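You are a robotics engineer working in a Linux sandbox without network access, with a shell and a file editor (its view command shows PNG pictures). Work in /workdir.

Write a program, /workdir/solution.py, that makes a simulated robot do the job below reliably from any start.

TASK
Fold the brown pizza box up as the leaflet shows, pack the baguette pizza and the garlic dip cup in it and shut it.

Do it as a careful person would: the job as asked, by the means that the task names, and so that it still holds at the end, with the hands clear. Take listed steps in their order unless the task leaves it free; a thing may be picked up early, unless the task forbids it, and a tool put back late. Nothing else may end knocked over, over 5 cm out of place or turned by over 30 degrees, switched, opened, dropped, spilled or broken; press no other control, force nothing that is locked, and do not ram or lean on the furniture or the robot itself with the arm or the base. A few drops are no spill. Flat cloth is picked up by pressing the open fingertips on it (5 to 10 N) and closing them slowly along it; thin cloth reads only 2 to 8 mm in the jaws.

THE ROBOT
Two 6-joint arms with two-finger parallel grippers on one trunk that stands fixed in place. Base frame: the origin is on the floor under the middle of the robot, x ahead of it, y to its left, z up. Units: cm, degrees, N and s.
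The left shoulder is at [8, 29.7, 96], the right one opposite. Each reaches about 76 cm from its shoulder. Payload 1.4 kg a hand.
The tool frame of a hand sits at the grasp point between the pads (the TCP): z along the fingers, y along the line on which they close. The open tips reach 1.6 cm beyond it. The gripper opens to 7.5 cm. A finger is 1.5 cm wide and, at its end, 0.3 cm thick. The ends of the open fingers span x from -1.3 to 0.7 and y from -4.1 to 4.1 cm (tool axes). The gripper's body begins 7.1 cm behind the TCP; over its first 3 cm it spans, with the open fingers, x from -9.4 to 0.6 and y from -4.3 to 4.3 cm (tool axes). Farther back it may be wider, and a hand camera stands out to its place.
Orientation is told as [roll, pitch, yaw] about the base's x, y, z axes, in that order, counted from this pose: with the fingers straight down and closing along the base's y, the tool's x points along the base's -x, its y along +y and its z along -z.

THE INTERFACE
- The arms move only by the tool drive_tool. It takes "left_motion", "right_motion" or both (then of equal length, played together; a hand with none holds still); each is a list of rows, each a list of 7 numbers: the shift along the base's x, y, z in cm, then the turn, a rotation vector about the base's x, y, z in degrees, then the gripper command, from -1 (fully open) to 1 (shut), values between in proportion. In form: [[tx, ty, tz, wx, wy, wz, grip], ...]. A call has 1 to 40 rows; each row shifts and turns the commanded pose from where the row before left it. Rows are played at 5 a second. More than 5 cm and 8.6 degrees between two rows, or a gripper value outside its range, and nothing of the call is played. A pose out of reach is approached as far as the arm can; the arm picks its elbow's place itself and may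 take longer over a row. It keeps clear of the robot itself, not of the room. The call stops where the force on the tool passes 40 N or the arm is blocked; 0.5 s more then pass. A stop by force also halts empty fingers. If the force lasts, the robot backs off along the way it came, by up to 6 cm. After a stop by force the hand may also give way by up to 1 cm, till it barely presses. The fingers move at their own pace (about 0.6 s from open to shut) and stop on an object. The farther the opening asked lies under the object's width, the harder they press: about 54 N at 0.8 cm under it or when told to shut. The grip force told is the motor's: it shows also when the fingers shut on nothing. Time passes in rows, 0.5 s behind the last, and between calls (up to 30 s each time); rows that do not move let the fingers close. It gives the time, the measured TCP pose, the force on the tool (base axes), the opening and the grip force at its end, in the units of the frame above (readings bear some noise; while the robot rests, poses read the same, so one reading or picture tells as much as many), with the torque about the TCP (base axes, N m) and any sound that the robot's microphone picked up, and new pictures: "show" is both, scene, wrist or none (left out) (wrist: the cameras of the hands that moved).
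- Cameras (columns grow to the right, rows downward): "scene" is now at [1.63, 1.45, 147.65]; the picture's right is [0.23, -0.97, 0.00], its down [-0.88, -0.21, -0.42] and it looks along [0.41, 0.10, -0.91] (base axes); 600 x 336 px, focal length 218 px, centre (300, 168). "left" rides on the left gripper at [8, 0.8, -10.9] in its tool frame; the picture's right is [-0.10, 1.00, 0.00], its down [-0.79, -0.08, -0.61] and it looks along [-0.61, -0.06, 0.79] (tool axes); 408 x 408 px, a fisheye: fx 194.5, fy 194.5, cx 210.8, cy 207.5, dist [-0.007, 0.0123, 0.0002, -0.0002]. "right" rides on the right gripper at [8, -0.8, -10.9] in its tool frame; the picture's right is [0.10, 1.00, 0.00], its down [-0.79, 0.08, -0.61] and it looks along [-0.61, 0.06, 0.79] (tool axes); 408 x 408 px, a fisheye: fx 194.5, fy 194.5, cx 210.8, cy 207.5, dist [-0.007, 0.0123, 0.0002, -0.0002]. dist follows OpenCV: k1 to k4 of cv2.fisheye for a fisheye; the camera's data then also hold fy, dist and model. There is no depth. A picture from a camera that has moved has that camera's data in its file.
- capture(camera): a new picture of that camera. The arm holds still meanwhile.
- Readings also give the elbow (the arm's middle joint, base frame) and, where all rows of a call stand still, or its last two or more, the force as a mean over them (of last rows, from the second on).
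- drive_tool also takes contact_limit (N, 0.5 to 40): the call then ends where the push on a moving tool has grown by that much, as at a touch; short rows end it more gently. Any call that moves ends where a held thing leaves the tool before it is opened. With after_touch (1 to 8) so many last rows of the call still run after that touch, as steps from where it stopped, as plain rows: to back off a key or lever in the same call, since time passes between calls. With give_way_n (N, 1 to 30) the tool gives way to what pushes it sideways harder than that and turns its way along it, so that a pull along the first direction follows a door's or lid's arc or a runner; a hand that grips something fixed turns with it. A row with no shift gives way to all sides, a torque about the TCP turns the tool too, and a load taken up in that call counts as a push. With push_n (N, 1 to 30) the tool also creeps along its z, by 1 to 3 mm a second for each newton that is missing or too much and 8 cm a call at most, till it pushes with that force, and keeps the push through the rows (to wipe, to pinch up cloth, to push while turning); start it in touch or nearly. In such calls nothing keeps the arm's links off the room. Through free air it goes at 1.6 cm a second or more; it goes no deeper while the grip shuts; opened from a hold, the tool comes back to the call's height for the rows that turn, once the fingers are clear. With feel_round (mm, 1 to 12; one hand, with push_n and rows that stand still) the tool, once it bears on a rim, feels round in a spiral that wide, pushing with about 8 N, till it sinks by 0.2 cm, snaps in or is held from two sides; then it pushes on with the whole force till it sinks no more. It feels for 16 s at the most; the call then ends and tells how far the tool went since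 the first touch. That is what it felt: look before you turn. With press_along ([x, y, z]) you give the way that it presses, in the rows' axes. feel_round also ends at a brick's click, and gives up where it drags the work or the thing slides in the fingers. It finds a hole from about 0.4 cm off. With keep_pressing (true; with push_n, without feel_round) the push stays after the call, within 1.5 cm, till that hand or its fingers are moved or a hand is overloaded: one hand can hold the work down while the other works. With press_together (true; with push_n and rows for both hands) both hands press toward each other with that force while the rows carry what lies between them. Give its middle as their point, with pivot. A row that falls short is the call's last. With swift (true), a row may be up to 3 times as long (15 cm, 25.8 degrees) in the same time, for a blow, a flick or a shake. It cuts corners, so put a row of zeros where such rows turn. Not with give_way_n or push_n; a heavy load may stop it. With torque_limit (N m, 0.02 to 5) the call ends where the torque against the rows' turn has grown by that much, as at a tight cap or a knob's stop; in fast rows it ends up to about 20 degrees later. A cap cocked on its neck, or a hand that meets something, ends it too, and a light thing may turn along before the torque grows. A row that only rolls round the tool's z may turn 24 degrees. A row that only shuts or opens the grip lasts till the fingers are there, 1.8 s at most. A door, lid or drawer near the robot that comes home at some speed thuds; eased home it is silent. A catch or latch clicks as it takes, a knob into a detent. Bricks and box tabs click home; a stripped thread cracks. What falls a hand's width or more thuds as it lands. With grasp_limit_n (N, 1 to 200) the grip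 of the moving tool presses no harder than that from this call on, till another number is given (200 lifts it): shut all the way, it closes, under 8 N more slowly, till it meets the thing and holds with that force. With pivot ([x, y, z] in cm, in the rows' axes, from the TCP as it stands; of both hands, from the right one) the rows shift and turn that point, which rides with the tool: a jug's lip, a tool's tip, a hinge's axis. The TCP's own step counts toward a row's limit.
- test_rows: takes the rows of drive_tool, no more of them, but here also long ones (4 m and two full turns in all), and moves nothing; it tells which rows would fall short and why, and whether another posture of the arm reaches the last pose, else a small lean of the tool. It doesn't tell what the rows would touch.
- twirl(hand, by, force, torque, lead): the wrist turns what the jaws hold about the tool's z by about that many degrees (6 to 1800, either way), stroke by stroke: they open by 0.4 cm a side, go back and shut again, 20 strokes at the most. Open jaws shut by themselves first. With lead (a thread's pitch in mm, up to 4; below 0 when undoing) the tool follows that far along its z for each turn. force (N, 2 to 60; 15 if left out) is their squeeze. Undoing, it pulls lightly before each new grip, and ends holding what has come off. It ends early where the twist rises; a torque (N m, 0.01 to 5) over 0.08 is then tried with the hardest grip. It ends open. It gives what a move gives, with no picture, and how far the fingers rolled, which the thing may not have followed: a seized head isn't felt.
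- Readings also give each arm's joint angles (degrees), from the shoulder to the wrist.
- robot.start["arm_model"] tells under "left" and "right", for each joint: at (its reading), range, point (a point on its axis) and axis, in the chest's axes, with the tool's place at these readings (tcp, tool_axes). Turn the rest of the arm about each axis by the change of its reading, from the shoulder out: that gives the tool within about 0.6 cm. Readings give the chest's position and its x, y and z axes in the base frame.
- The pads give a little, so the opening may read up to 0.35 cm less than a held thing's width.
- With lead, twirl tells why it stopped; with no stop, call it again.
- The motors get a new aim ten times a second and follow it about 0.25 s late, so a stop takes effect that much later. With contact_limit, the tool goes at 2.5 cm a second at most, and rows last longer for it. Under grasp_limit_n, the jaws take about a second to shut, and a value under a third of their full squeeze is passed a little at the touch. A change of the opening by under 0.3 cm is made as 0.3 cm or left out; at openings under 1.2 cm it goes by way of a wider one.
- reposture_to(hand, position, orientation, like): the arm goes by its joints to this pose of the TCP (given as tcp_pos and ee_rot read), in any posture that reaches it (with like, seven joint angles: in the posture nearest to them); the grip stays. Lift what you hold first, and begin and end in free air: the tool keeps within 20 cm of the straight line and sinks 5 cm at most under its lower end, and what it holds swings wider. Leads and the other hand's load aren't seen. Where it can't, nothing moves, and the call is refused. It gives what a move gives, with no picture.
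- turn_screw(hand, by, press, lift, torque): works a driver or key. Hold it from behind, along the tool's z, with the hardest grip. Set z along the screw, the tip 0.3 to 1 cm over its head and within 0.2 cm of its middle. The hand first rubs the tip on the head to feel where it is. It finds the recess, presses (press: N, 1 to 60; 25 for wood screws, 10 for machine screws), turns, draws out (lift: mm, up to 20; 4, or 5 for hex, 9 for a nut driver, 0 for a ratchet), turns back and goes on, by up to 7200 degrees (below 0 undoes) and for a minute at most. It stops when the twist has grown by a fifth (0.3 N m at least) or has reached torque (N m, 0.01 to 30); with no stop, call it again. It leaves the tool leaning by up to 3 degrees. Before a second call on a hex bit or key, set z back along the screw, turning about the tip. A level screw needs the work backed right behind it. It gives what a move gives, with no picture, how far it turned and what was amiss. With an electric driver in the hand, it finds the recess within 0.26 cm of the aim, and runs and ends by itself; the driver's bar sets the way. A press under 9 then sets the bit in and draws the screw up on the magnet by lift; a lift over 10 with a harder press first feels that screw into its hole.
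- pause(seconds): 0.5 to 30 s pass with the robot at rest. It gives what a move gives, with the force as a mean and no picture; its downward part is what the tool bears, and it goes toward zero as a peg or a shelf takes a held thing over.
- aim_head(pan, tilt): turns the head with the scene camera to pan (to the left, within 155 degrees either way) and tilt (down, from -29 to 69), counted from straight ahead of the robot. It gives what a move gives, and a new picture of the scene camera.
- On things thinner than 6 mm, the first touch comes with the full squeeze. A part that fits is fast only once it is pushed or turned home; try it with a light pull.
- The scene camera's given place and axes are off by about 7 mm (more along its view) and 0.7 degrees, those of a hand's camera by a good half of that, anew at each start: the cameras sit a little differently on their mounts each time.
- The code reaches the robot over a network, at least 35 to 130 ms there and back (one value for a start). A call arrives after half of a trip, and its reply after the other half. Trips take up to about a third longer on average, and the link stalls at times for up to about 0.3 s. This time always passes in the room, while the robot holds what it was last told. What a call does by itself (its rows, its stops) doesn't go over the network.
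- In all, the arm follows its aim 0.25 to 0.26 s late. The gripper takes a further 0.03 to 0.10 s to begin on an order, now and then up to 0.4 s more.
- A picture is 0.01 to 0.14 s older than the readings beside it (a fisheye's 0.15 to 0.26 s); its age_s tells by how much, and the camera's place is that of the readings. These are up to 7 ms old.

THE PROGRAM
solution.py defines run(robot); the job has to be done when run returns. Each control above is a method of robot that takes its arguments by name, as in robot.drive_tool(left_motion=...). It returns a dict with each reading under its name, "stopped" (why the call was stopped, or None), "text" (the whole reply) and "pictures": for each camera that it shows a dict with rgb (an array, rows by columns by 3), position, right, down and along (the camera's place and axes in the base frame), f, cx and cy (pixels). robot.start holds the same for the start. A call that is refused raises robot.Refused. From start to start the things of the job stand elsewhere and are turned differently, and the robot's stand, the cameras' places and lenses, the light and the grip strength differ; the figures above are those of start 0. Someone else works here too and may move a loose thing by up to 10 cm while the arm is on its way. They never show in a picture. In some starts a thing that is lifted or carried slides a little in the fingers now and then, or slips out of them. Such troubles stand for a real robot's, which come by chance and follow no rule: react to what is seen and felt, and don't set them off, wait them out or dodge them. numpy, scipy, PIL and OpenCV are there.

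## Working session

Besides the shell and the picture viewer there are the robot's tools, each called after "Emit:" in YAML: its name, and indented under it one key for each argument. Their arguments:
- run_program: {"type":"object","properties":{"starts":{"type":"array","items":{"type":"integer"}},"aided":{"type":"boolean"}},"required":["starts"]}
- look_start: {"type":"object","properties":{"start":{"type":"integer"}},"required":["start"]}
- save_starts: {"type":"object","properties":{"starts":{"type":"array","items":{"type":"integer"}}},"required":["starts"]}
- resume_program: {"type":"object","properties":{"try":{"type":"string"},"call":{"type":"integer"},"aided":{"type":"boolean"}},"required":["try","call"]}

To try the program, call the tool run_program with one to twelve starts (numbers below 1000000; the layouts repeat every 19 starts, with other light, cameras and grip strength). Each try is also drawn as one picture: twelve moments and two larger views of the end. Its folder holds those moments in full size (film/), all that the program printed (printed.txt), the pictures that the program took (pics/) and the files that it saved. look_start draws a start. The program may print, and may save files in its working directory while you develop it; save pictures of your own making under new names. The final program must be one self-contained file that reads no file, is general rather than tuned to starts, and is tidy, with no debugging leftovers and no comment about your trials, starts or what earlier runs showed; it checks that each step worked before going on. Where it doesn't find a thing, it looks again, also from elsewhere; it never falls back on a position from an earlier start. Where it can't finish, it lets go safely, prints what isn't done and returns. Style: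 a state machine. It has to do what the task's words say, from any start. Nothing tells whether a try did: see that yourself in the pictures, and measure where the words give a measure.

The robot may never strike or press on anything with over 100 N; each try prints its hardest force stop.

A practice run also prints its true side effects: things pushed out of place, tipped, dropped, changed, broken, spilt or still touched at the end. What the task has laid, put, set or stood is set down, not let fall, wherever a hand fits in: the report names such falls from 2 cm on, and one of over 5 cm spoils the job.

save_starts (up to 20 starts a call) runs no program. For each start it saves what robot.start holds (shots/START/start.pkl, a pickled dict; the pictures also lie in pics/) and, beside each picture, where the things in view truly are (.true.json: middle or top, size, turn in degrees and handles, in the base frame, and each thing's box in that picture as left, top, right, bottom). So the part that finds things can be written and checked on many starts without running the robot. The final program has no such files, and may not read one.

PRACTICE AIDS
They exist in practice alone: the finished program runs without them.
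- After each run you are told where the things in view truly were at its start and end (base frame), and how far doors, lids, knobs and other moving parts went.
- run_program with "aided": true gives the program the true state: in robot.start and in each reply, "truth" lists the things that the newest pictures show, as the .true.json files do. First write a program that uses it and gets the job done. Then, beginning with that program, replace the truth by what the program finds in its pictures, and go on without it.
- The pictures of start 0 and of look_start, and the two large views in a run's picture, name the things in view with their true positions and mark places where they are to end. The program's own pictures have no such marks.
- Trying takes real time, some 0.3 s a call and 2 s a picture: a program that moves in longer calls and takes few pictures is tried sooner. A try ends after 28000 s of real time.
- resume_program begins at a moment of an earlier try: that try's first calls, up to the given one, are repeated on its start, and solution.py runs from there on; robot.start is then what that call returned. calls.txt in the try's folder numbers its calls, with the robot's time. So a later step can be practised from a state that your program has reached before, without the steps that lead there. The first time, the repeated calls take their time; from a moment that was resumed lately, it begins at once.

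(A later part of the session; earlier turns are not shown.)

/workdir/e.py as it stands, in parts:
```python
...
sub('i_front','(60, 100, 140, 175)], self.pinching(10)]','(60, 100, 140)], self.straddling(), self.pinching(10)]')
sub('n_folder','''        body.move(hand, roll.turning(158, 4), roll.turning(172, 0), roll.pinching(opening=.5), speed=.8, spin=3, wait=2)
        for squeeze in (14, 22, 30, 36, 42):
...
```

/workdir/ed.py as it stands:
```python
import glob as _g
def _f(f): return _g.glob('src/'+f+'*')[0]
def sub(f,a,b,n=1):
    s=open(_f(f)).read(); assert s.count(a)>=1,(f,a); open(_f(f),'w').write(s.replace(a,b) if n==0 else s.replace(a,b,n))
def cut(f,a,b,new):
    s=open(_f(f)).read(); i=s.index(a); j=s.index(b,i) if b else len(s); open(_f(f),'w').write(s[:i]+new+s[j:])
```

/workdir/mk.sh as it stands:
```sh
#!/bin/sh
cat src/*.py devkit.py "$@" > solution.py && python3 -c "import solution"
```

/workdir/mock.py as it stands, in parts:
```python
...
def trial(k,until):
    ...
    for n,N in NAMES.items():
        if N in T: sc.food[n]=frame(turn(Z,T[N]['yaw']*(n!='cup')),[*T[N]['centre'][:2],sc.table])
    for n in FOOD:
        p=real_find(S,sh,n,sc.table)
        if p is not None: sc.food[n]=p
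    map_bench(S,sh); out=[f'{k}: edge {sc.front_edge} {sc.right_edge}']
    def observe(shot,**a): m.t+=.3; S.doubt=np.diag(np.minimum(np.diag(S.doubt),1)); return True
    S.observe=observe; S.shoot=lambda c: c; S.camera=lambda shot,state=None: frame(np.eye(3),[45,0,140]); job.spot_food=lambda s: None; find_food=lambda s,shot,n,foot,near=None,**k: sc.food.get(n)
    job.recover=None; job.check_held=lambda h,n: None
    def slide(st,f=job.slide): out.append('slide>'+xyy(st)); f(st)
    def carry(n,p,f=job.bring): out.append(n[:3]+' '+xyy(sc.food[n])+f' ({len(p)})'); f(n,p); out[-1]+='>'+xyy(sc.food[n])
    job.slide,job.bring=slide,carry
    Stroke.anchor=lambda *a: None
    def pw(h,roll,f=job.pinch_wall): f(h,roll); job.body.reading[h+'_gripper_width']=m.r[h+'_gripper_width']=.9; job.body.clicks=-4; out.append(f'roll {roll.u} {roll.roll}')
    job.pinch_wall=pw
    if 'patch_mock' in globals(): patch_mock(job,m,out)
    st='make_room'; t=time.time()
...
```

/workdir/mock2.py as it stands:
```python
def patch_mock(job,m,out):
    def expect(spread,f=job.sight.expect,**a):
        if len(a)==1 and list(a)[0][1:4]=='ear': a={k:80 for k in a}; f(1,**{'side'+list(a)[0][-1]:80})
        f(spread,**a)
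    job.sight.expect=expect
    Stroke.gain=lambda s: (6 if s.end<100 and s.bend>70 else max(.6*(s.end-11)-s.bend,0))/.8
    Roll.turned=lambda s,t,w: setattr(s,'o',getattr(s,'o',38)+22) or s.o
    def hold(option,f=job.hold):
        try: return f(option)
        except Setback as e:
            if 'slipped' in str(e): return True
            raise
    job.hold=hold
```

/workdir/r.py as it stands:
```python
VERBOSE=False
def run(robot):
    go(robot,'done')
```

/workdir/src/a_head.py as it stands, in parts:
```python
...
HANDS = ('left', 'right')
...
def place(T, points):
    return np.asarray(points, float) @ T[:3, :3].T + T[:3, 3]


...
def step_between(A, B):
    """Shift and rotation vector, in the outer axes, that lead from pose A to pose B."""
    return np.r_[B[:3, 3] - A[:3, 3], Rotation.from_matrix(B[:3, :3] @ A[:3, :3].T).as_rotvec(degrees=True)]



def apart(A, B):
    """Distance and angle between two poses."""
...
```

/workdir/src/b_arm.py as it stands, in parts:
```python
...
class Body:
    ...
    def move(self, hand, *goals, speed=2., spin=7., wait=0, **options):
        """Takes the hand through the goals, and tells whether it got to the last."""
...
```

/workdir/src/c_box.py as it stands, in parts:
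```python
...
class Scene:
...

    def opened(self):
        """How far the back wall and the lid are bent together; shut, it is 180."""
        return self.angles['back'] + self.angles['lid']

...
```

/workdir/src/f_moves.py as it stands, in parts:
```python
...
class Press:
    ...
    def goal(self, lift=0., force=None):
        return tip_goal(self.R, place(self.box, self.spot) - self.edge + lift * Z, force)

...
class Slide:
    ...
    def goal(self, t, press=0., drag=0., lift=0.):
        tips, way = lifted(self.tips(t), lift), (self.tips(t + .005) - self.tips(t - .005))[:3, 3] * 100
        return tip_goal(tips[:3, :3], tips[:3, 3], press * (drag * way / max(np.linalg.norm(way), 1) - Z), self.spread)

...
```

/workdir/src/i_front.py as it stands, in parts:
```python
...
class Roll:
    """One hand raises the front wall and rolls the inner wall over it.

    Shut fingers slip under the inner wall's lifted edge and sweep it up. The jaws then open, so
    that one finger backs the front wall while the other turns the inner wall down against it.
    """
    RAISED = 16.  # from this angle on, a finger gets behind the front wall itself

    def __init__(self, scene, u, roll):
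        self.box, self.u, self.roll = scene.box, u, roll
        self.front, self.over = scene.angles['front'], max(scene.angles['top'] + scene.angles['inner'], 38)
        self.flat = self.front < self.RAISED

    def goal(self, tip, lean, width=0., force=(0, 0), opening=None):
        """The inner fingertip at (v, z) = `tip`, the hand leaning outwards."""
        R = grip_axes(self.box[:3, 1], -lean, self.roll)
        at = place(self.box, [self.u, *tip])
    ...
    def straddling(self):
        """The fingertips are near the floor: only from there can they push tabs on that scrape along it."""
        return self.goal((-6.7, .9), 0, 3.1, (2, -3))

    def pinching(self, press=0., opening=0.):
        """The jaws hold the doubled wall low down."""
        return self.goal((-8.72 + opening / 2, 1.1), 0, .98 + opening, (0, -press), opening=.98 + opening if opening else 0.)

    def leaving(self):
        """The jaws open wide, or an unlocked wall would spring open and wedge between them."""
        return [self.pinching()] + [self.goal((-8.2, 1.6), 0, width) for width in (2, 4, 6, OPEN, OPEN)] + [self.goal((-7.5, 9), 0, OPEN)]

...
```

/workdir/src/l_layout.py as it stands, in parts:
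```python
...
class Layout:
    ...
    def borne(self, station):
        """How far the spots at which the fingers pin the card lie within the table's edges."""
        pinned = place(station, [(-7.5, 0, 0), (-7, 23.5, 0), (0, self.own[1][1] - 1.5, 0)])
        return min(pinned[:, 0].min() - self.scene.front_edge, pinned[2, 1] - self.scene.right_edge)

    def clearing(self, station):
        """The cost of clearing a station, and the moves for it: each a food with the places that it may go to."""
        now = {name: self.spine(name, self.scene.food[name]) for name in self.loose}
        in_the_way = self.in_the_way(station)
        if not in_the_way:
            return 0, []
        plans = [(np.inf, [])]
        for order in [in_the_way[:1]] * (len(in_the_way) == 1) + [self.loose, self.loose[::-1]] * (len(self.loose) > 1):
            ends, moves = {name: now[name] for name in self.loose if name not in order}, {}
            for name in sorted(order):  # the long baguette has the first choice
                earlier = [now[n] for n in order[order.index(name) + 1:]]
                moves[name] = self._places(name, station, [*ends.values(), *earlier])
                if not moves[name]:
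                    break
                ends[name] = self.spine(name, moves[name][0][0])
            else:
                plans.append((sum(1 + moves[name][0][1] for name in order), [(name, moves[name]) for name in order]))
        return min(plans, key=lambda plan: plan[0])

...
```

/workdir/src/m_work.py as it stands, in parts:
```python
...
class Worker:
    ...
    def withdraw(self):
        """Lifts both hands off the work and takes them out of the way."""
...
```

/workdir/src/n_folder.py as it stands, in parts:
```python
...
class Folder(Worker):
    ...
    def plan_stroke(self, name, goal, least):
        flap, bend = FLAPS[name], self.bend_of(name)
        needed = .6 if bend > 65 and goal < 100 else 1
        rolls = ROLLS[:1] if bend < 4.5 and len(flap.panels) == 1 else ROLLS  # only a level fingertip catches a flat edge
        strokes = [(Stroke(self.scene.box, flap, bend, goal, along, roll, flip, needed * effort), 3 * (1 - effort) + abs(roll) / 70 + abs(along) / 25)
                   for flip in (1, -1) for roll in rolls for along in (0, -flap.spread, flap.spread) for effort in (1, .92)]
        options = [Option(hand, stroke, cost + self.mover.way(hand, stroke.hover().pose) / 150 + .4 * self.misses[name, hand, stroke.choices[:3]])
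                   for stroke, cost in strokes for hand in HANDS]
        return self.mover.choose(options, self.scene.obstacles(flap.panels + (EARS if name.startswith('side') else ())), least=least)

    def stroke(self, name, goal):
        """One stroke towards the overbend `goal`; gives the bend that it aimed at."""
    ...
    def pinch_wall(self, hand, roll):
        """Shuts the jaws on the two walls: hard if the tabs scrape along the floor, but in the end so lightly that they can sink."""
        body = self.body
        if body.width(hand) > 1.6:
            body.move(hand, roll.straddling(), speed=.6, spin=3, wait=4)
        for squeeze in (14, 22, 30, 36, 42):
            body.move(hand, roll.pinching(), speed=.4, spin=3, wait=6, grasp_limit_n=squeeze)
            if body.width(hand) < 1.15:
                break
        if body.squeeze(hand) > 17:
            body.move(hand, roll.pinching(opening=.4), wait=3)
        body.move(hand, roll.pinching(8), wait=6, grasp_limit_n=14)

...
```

```bash
cd /workdir && for k in 64 65 67; do echo "== $k"; grep -A60 -m1 "^   R " runs/084_start$k/log.txt | grep -E "^   R r|roll_front|RIDGE" | sed -n '6,34p' | cut -c1-120; done; echo == 60; grep -E "^   R r|roll_front|RIDGE" runs/084_start60/log.txt | sed -n '8,24p' | cut -c1-120
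```

```text
== 64
   R r #316 90 66 17 |  87 84 93 98 tip -5.0 -8.1 4.0 lean 30 w 4.42 1.3 F 1 1 4 c 0
   R r #317 91 88 18 |  89 90 94 96 tip -5.0 -8.0 2.9 lean 20 w 4.13 0.0 F 1 -2 4 c 0
   R r #318 90 98 30 |  90 90 92 92 tip -5.1 -8.4 2.4 lean 9 w 2.96 4.9 F -0 -3 5 c 0
   R r #319 91 98 50 |  90 90 91 91 tip -5.1 -8.8 2.2 lean 2 w 2.11 7.4 F -0 -4 3 c 0
   R r #320 90 97 44 |  90 90 90 90 tip -4.9 -8.4 1.7 lean 1 w 2.99 3.0 F -0 -3 6 c 0
   R r #321 90 97 58 |  90 90 90 90 tip -4.6 -9.0 1.7 lean 1 w 2.08 9.9 F 0 -0 3 c 0
   R r #322 89 96 61 |  90 90 90 90 tip -4.6 -9.0 1.6 lean 1 w 2.0 20.4 F 0 -1 2 c 0
   R r #323 90 93 65 |  90 90 90 90 tip -4.5 -9.0 1.7 lean 1 w 1.92 28.7 F 0 -1 3 c 0
   R r #324 90 90 69 |  90 89 90 90 tip -4.6 -9.0 1.7 lean 1 w 1.87 29.5 F -1 -1 2 c 0
   R r #325 90 86 76 |  90 89 90 90 tip -4.7 -9.0 1.7 lean 1 w 1.74 37.5 F -0 -1 3 c 0
   R r #326 90 85 77 |  90 89 90 90 tip -4.7 -9.0 1.7 lean 1 w 1.74 31.7 F -0 -2 2 c 0
   R r #327 89 85 77 |  90 89 90 90 tip -4.7 -8.9 1.6 lean 1 w 1.74 16.3 F 2 1 11 c 0
   R r #328 52 56 44 |  88 85 86 84 tip -5.1 -11.5 8.5 lean 0 w 7.46 0.0 F -1 -0 -0 c 0
roll_front: the inner wall does not roll over
=== roll_front at #334 t=811 #334 
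   R r #345 52 56 44 |  88 84 86 84 tip -4.5 -13.7 8.2 lean 45 w 5.98 0.2 F 0 -0 -0 c 0
   R r #347 52 56 44 |  88 84 86 84 tip -4.6 -12.9 4.2 lean 45 w 5.98 0.1 F -2 -0 1 c 0
   R r #348 52 56 44 |  88 84 86 84 tip -5.0 -9.9 4.3 lean 45 w 5.98 0.1 F -2 -1 -0 c 0
   R r #349 91 54 44 |  88 83 90 96 tip -4.9 -7.8 5.6 lean 45 w 5.98 0.3 F 1 -8 3 c 0
   R r #350 87 74 61 |  88 87 89 89 tip -5.3 -8.1 1.7 lean 11 w 3.64 1.0 F -0 -2 2 c 0
   R r #351 89 86 75 |  89 89 90 91 tip -5.4 -8.9 1.3 lean 1 w 1.92 12.7 F -2 -6 1 c 0
   R r #352 88 85 62 |  89 89 89 89 tip -5.2 -8.4 1.1 lean 0 w 3.12 1.4 F -1 -2 3 c 0
   R r #353 89 87 75 |  89 89 90 90 tip -4.9 -9.0 1.0 lean 0 w 2.05 8.4 F -0 1 -1 c 0
   R r #354 90 71 102 |  89 88 90 90 tip -5.0 -9.2 1.1 lean 0 w 1.33 15.2 F 2 2 0 c 0
   R r #355 90 71 109 |  88 88 90 90 tip -5.0 -9.5 1.0 lean -0 w 0.86 31.7 F 1 -0 0 c 0
   R r #356 90 70 108 |  88 88 90 90 tip -5.0 -9.4 1.0 lean -0 w 1.38 0.1 F 1 0 0 c 0
   R r #357 90 71 109 |  88 88 90 90 tip -5.0 -9.5 0.8 lean -0 w 0.91 16.2 F 1 0 8 c 0
  RIDGE (0, 25) 7
== 65
   R r #288 91 92 11 |  89 89 90 90 tip -5.1 -8.6 3.0 lean 26 w 4.42 1.4 F 1 -1 4 c 0
   R r #289 91 98 24 |  90 90 90 90 tip -5.3 -7.9 2.4 lean 12 w 3.68 2.9 F -1 -2 6 c 0
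   R r #290 91 98 48 |  90 90 90 90 tip -5.3 -8.4 2.1 lean 5 w 2.4 6.0 F -2 -5 6 c 0
   R r #291 90 98 45 |  90 90 90 90 tip -5.2 -8.1 1.6 lean 1 w 3.14 2.1 F -0 -3 5 c 0
   R r #292 90 97 58 |  90 90 90 90 tip -4.9 -8.7 1.5 lean 1 w 2.21 10.8 F -0 0 3 c 0
   R r #293 89 96 61 |  90 90 90 90 tip -4.9 -8.8 1.5 lean 1 w 2.11 18.3 F -1 -1 4 c 0
   R r #294 90 91 68 |  90 90 90 90 tip -4.9 -8.8 1.5 lean 1 w 2.02 26.1 F -1 -2 3 c 0
   R r #295 90 88 72 |  90 90 90 90 tip -4.9 -8.9 1.5 lean 1 w 1.92 27.4 F -1 -2 3 c 0
   R r #296 90 82 82 |  90 90 90 90 tip -5.0 -8.9 1.5 lean 1 w 1.76 32.5 F -2 -2 3 c 0
   R r #297 90 81 83 |  90 90 90 90 tip -5.0 -8.9 1.5 lean 1 w 1.73 31.8 F -2 -1 4 c 0
   R r #298 90 81 83 |  90 90 90 90 tip -5.0 -8.9 1.4 lean 1 w 1.73 16.4 F 0 -1 12 c 0
   R r #299 52 56 47 |  89 89 86 86 tip -5.1 -11.5 8.3 lean 0 w 7.49 0.1 F -0 0 -2 c 0
roll_front: the inner wall does not roll over
=== roll_front at #305 t=741 #305 
   R r #317 52 56 47 |  89 89 86 86 tip -4.8 -14.0 7.9 lean 45 w 6.02 0.1 F -2 -1 1 c 0
   R r #319 52 56 47 |  89 89 86 86 tip -4.7 -13.1 4.0 lean 45 w 6.02 0.1 F -1 -1 1 c 0
   R r #320 52 56 47 |  89 88 86 86 tip -4.8 -10.2 4.0 lean 45 w 6.02 0.0 F -1 0 -0 c 0
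   R r #321 91 56 47 |  88 88 90 90 tip -4.8 -7.8 5.1 lean 46 w 6.02 1.4 F 1 -4 -0 c 0
   R r #322 87 78 72 |  89 89 89 89 tip -5.4 -8.5 1.2 lean 9 w 2.82 1.3 F -1 -1 2 c 0
   R r #323 89 82 71 |  89 89 90 90 tip -5.1 -8.4 0.3 lean 1 w 3.01 5.4 F 1 -0 3 c 0
   R r #324 89 78 90 |  89 89 90 90 tip -4.8 -9.2 0.3 lean 1 w 1.86 8.4 F -0 1 -1 c 0
   R r #325 90 71 109 |  89 89 90 90 tip -4.9 -9.6 0.3 lean 0 w 0.9 20.2 F 0 -0 -1 c 0
   R r #326 90 70 108 |  89 89 90 90 tip -4.8 -9.5 0.4 lean -0 w 1.38 0.1 F -0 0 -0 c 0
   R r #327 90 71 109 |  89 89 90 90 tip -4.8 -9.5 0.3 lean 0 w 0.9 15.3 F 0 0 8 c 0
  RIDGE (0, 25) 7
== 67
   R r #325 91 84 14 |  89 89 94 97 tip -6.1 -8.7 3.6 lean 27 w 4.39 0.9 F -0 -2 6 c 0
   R r #326 91 98 17 |  90 91 93 94 tip -6.1 -7.8 2.8 lean 15 w 3.81 1.0 F -1 -3 6 c 0
   R r #327 91 98 37 |  90 91 92 92 tip -6.1 -8.2 2.5 lean 7 w 2.79 7.2 F -0 -2 6 c 0
   R r #328 91 98 56 |  90 91 91 91 tip -6.1 -8.6 2.4 lean 2 w 1.97 8.0 F 0 -0 6 c 0
   R r #329 91 97 46 |  90 90 90 90 tip -5.9 -8.1 1.7 lean 1 w 3.09 1.7 F 0 -2 5 c 0
   R r #330 90 97 59 |  90 90 90 90 tip -5.6 -8.7 1.7 lean 1 w 2.21 13.8 F -2 -1 2 c 0
   R r #331 89 96 61 |  90 90 90 90 tip -5.6 -8.7 1.7 lean 1 w 2.18 18.7 F -1 0 2 c 0
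   R r #332 90 90 70 |  90 89 90 90 tip -5.7 -8.8 1.6 lean 1 w 2.01 25.4 F -2 -2 2 c 0
   R r #333 90 86 75 |  90 89 90 90 tip -5.7 -8.8 1.6 lean 1 w 1.9 28.0 F -0 -2 3 c 0
   R r #334 90 78 88 |  90 89 90 90 tip -5.8 -8.8 1.7 lean 1 w 1.63 32.0 F -1 -3 3 c 0
   R r #335 90 77 89 |  90 88 90 90 tip -5.8 -8.8 1.7 lean 1 w 1.6 22.1 F -1 -1 4 c 0
   R r #336 89 78 90 |  90 88 90 90 tip -5.8 -8.8 1.6 lean 2 w 1.6 15.5 F -0 -1 10 c 0
   R r #337 52 56 51 |  89 86 86 84 tip -5.9 -11.2 8.7 lean 0 w 7.48 0.1 F -1 -1 -1 c 0
roll_front: the inner wall does not roll over
=== roll_front at #343 t=870 #343 
   R r #354 52 56 51 |  89 86 86 84 tip -5.6 -13.6 8.2 lean 45 w 6.02 0.0 F 2 1 -0 c 0
   R r #356 52 56 51 |  89 86 86 84 tip -5.6 -12.8 4.3 lean 45 w 6.02 0.1 F 0 -1 1 c 0
   R r #357 52 56 51 |  89 86 86 84 tip -5.7 -9.8 4.3 lean 45 w 6.02 0.1 F 1 1 0 c 0
   R r #358 91 55 51 |  88 85 90 94 tip -5.6 -7.7 5.3 lean 45 w 6.05 1.8 F -0 -5 1 c 0
   R r #359 88 72 77 |  88 87 89 89 tip -6.1 -8.4 1.8 lean 8 w 2.75 2.5 F -1 -3 3 c 0
   R r #360 88 79 72 |  88 88 89 89 tip -6.0 -8.3 0.9 lean 0 w 3.09 1.3 F -1 -2 2 c 0
   R r #361 89 78 90 |  88 88 90 90 tip -5.7 -9.0 0.8 lean 0 w 1.84 9.1 F 0 0 -1 c 0
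   R r #362 90 71 109 |  88 88 90 90 tip -5.8 -9.4 0.8 lean -0 w 0.85 35.0 F 1 0 -1 c 0
   R r #363 90 70 108 |  88 88 90 90 tip -5.8 -9.4 0.8 lean -0 w 1.36 0.1 F -0 0 -1 c 0
   R r #364 90 71 109 |  88 88 90 90 tip -5.8 -9.3 0.7 lean -0 w 0.88 15.9 F 1 1 7 c 0
  RIDGE (0, 25) 7
== 60
   R r #356 91 60 48 |  85 85 97 97 tip -3.7 -7.4 3.6 lean 16 w 4.1 0.0 F 0 -3 6 c 0
   R r #357 88 66 66 |  86 86 91 90 tip -3.6 -8.2 3.4 lean 10 w 2.89 2.7 F -0 0 1 c 0
   R r #359 87 68 68 |  86 86 89 89 tip -3.6 -8.3 3.4 lean 8 w 2.66 3.1 F -1 -0 1 c 0
   R r #361 87 68 68 |  86 87 89 89 tip -3.6 -8.4 3.4 lean 8 w 2.66 1.1 F -0 0 2 c 0
   R r #363 88 82 79 |  88 88 89 89 tip -3.6 -8.6 2.2 lean 3 w 1.9 3.1 F 1 0 0 c 0
   R r #365 90 76 73 |  88 88 92 92 tip -3.5 -8.0 1.6 lean 1 w 2.96 1.9 F -0 -2 4 c 0
   R r #366 89 76 92 |  88 88 90 90 tip -3.4 -8.8 1.5 lean 1 w 1.63 8.7 F 2 1 2 c 0
   R r #367 90 70 110 |  88 88 90 90 tip -3.5 -9.1 1.5 lean 0 w 0.87 18.2 F -1 -4 1 c 0
   R r #368 89 69 103 |  88 88 90 90 tip -3.5 -8.9 1.5 lean 1 w 1.41 2.2 F 0 -1 1 c 0
   R r #369 90 71 110 |  88 88 90 90 tip -3.5 -9.1 1.4 lean 0 w 0.87 35.7 F 0 0 8 c 0
  RIDGE (0, 25) 7
  RIDGE (0, 31) 7
  RIDGE (0.35, 31) 7
  RIDGE (-0.35, 31) 7
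  RIDGE (0, 34) 7
  RIDGE (0.7, 31) 7
  RIDGE (-0.7, 31) 7
```

```bash
cd /workdir && cat > e1.py <<'EOF'
exec(open('ed.py').read())
# E
sub('c_box','''    def opened(self):''','''    def within_edges(self, points):
        """How far these points lie within the table's edges."""
        return (np.atleast_2d(points)[:, :2] - [self.front_edge, self.right_edge]).min()

    def opened(self):''')
cut('l_layout','        pinned = place(station','    def clearing','''        return self.scene.within_edges(place(station, [(-7.8, -9, 0), (-7.8, 7, 0), (-7, 23.5, 0), (0, self.own[1][1] - 1.5, 0)]))

''')
sub('n_folder','''                   for stroke, cost in strokes for hand in HANDS]''','''                   for stroke, cost in strokes if self.scene.within_edges(stroke.tip) > 2.2 + 3 * least for hand in HANDS]''')
# G
sub('n_folder','ROLLS[:1] if bend < 4.5 and','ROLLS[:1] if bend < 7.5 and')
# F
sub('i_front','(-6.7, .9), 0, 3.1, (2, -3))','(-6.7, .9), 0, 3.1, (2, -11))')
sub('i_front','''        return self.goal((-8.72 + opening / 2, 1.1), 0, .98 + opening, (0, -press), opening=.98 + opening if opening else 0.)''','''        width = max(opening, .98)
        return self.goal((-9.21 + width / 2, .8), 0, width, (0, -press), opening)''')
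sub('i_front','[self.pinching()] + [self.goal((-8.2','[self.pinching(0, self.HELD)] + [self.goal((-8.2')
sub('i_front','''the front wall itself
''','''the front wall itself
    HELD = .7  # the opening to ask for that holds the doubled wall lightly
''')
sub('n_folder','''roll.pinching(opening=.4), wait=3)
        body.move(hand, roll.pinching(8), wait=6''','''roll.pinching(opening=1.4), wait=3)
        body.move(hand, roll.pinching(8, Roll.HELD), wait=6''')
sub('a_head','''degrees=True)]



def apart''','''degrees=True)]


def apart''')
EOF
python3 e1.py && python3 - <<'EOF'
s=open('mock.py').read()
s=s.replace("job.recover=None;","job.recover=None; job.find_box=lambda: job.withdraw();")
open('mock.py','w').write(s)
EOF
./M done
```

```text
0: edge 24.0 -17.5 | slide>40 15 2 | bag 42 -3 174 (273)>56 -7 -150 | roll -5 -15 | bag 56 -7 -150 (16)>39 16 -130 | cup 61 14 0 (1)>45 12 5 [330 calls 1174s cpu 19s]
2: edge 19.5 -18.5 | slide>40 15 2 | bag 30 -2 141 (2)>28 -10 120 | slide>40 17 2 | roll -5 -15 | bag 28 -10 120 (16)>41 18 140 | cup 58 -12 0 (1)>36 13 5 [338 calls 1248s cpu 21s]
4: edge 24.0 -12.5 | slide>40 15 2 | bag 40 -2 18 (13)>56 -9 0 | slide>40 19 -2 | slide>39 21 6 | roll -5 -15 | bag 56 -9 0 (16)>40 19 31 | cup 59 -0 0 (3)>34 25 -21 [342 calls 1224s cpu 23s]
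Traceback (most recent call last):
  File "/workdir/mock.py", line 70, in <module>
    for k in sys.argv[2:]: trial(int(k),sys.argv[1])
                           ~~~~~^^^^^^^^^^^^^^^^^^^^
  File "/workdir/mock.py", line 33, in trial
    else: sh=S.shoot('scene'); S.find(sh)
                               ^^^^^^
AttributeError: 'Sight' object has no attribute 'find'
1: edge 31.5 -21.0 | slide>41 15 2 | bag 42 -14 46 (100)>42 -18 0 | slide>43 15 6 | roll -5 -22 | slide>45 17 6 | bag 42 -18 0 (16)>45 15 27 | cup 69 -14 0 (3)>40 21 5 [339 calls 1211s cpu 20s]
Traceback (most recent call last):
  File "/workdir/mock.py", line 70, in <module>
    for k in sys.argv[2:]: trial(int(k),sys.argv[1])
                           ~~~~~^^^^^^^^^^^^^^^^^^^^
  File "/workdir/mock.py", line 33, in trial
    else: sh=S.shoot('scene'); S.find(sh)
                               ^^^^^^
AttributeError: 'Sight' object has no attribute 'find'
```

```bash
cd /workdir && sed -i "s/S.find(sh)/S.reconsider(sh,())/" mock.py && ./M done
```

```text
0: edge 24.0 -17.5 | slide>40 15 2 | bag 42 -3 174 (273)>56 -7 -150 | roll -5 -15 | bag 56 -7 -150 (16)>39 16 -130 | cup 61 14 0 (1)>45 12 5 [330 calls 1174s cpu 18s]
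2: edge 19.5 -18.5 | slide>40 15 2 | bag 30 -2 141 (2)>28 -10 120 | slide>40 17 2 | roll -5 -15 | bag 28 -10 120 (16)>41 18 140 | cup 58 -12 0 (1)>36 13 5 [338 calls 1248s cpu 20s]
4: edge 24.0 -12.5 | slide>40 15 2 | bag 40 -2 18 (13)>56 -9 0 | slide>40 19 -2 | slide>39 21 6 | roll -5 -15 | bag 56 -9 0 (16)>40 19 31 | cup 59 -0 0 (3)>34 25 -21 [342 calls 1224s cpu 23s]
6: edge 25.0 -17.0 | slide>40 17 2 | bag 37 -10 50 (3)>54 -6 60 | slide>41 19 -2 | roll -5 -15 | bag 54 -6 60 (16)>38 20 65 | cup 61 -10 0 (3)>45 15 27 [338 calls 1241s cpu 19s]
8: edge 24.0 -31.0 | slide>40 15 2 | slide>40 13 2 | roll -5 -15 | slide>41 11 2 | bag 55 -25 12 (16)>41 9 21 | cup 60 -8 0 (3)>37 16 -1 [334 calls 1236s cpu 16s]
10: edge 20.0 -25.0 | slide>40 15 2 | roll -5 -15 | bag 29 -17 166 (16)>39 14 140 | cup 46 -22 0 (1)>44 20 5 [325 calls 1180s cpu 16s]
12: edge 35.0 -16.5 | slide>45 15 2 | bag 47 -7 20 (40)>61 -8 30 | roll -5 -22 | slide>47 13 2 | bag 61 -8 30 (16)>46 14 44 | cup 66 3 0 (1)>51 9 -31 [334 calls 1233s cpu 18s]
14: edge 29.5 -26.5 | slide>40 17 2 | slide>40 15 -2 | slide>41 17 -2 | roll -5 -15 | slide>41 15 -2 | bag 43 -18 150 (16)>40 15 132 | cup 60 -13 0 (1)>45 19 27 [340 calls 1224s cpu 24s]
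16: edge 20.0 -17.0 | slide>40 15 2 | cup 53 -1 0 (29)>30 -11 0 | bag 49 -10 20 (179)>56 -8 30 | slide>40 13 2 | roll -5 -15 | bag 56 -8 30 (16)>39 14 50 | cup 30 -11 0 (1)>45 10 5 [344 calls 1238s cpu 21s]
18: edge 34.5 -22.5 | slide>44 17 2 | slide>46 17 2 | roll -5 -22 | bag 60 -16 26 (16)>46 15 27 | cup 42 -15 0 (3)>42 21 5 [328 calls 1202s cpu 18s]
1: edge 31.5 -21.0 | slide>41 15 2 | bag 42 -14 46 (100)>42 -18 0 | slide>43 15 6 | roll -5 -22 | slide>45 17 6 | bag 42 -18 0 (16)>45 15 27 | cup 69 -14 0 (3)>40 21 5 [339 calls 1211s cpu 20s]
3: edge 20.0 -22.5 | slide>40 17 2 | roll -5 -15 | bag 30 -16 4 (16)>39 18 50 | cup 62 -15 0 (1)>45 14 5 [325 calls 1191s cpu 18s]
5: edge 30.5 -18.0 | slide>40 15 2 | bag 44 -9 141 (18)>56 -13 180 | slide>42 17 2 | roll -5 -15 | bag 56 -13 180 (16)>41 18 -136 | cup 65 -6 0 (1)>46 13 29 [336 calls 1193s cpu 19s]
7: edge 19.0 -16.5 | slide>40 17 2 | bag 38 -2 4 (107)>28 -8 -60 | slide>40 19 2 | roll -5 -15 | bag 28 -8 -60 (16)>41 20 -40 | cup 39 -14 0 (1)>36 15 5 [340 calls 1242s cpu 20s]
9: edge 24.0 -22.0 | slide>40 15 2 | bag 39 -13 162 (58)>38 -17 180 | roll -5 -15 | bag 38 -17 180 (16)>39 16 -130 | cup 61 -10 0 (1)>45 12 35 [331 calls 1190s cpu 18s]
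11: edge 24.0 -22.5 | slide>40 15 2 | bag 39 -14 106 (360)>38 -18 180 | roll -5 -15 | bag 38 -18 180 (16)>39 16 -130 | cup 64 -0 0 (1)>45 12 35 [331 calls 1189s cpu 19s]
13: edge 31.0 -22.5 | slide>41 15 2 | bag 40 -16 110 (72)>42 -18 180 | slide>42 17 6 | roll -5 -22 | slide>44 15 6 | bag 42 -18 180 (16)>43 16 -132 | cup 64 -11 0 (1)>48 11 33 [339 calls 1209s cpu 20s]
15: edge 23.0 -17.0 | slide>39 15 2 | bag 29 -8 39 (21)>56 -12 0 | cup 46 -5 0 (18)>28 -10 0 | slide>37 15 2 | slide>38 19 10 | roll -5 -15 | slide>39 17 10 | bag 56 -12 0 (16)>38 18 52 | cup 28 -10 0 (1)>44 14 7 [356 calls 1280s cpu 37s]
17: edge 23.0 -23.0 | slide>40 15 2 | bag 34 -10 176 (74)>34 -18 180 | slide>38 15 2 | slide>39 19 10 | roll -5 -22 | bag 34 -18 180 (16)>38 20 -122 | cup 60 -12 0 (1)>44 16 13 [342 calls 1231s cpu 25s]
```

```bash
cd /workdir && ./mk.sh r.py && cp -r src old/src_085
```

```text
(no output)
```

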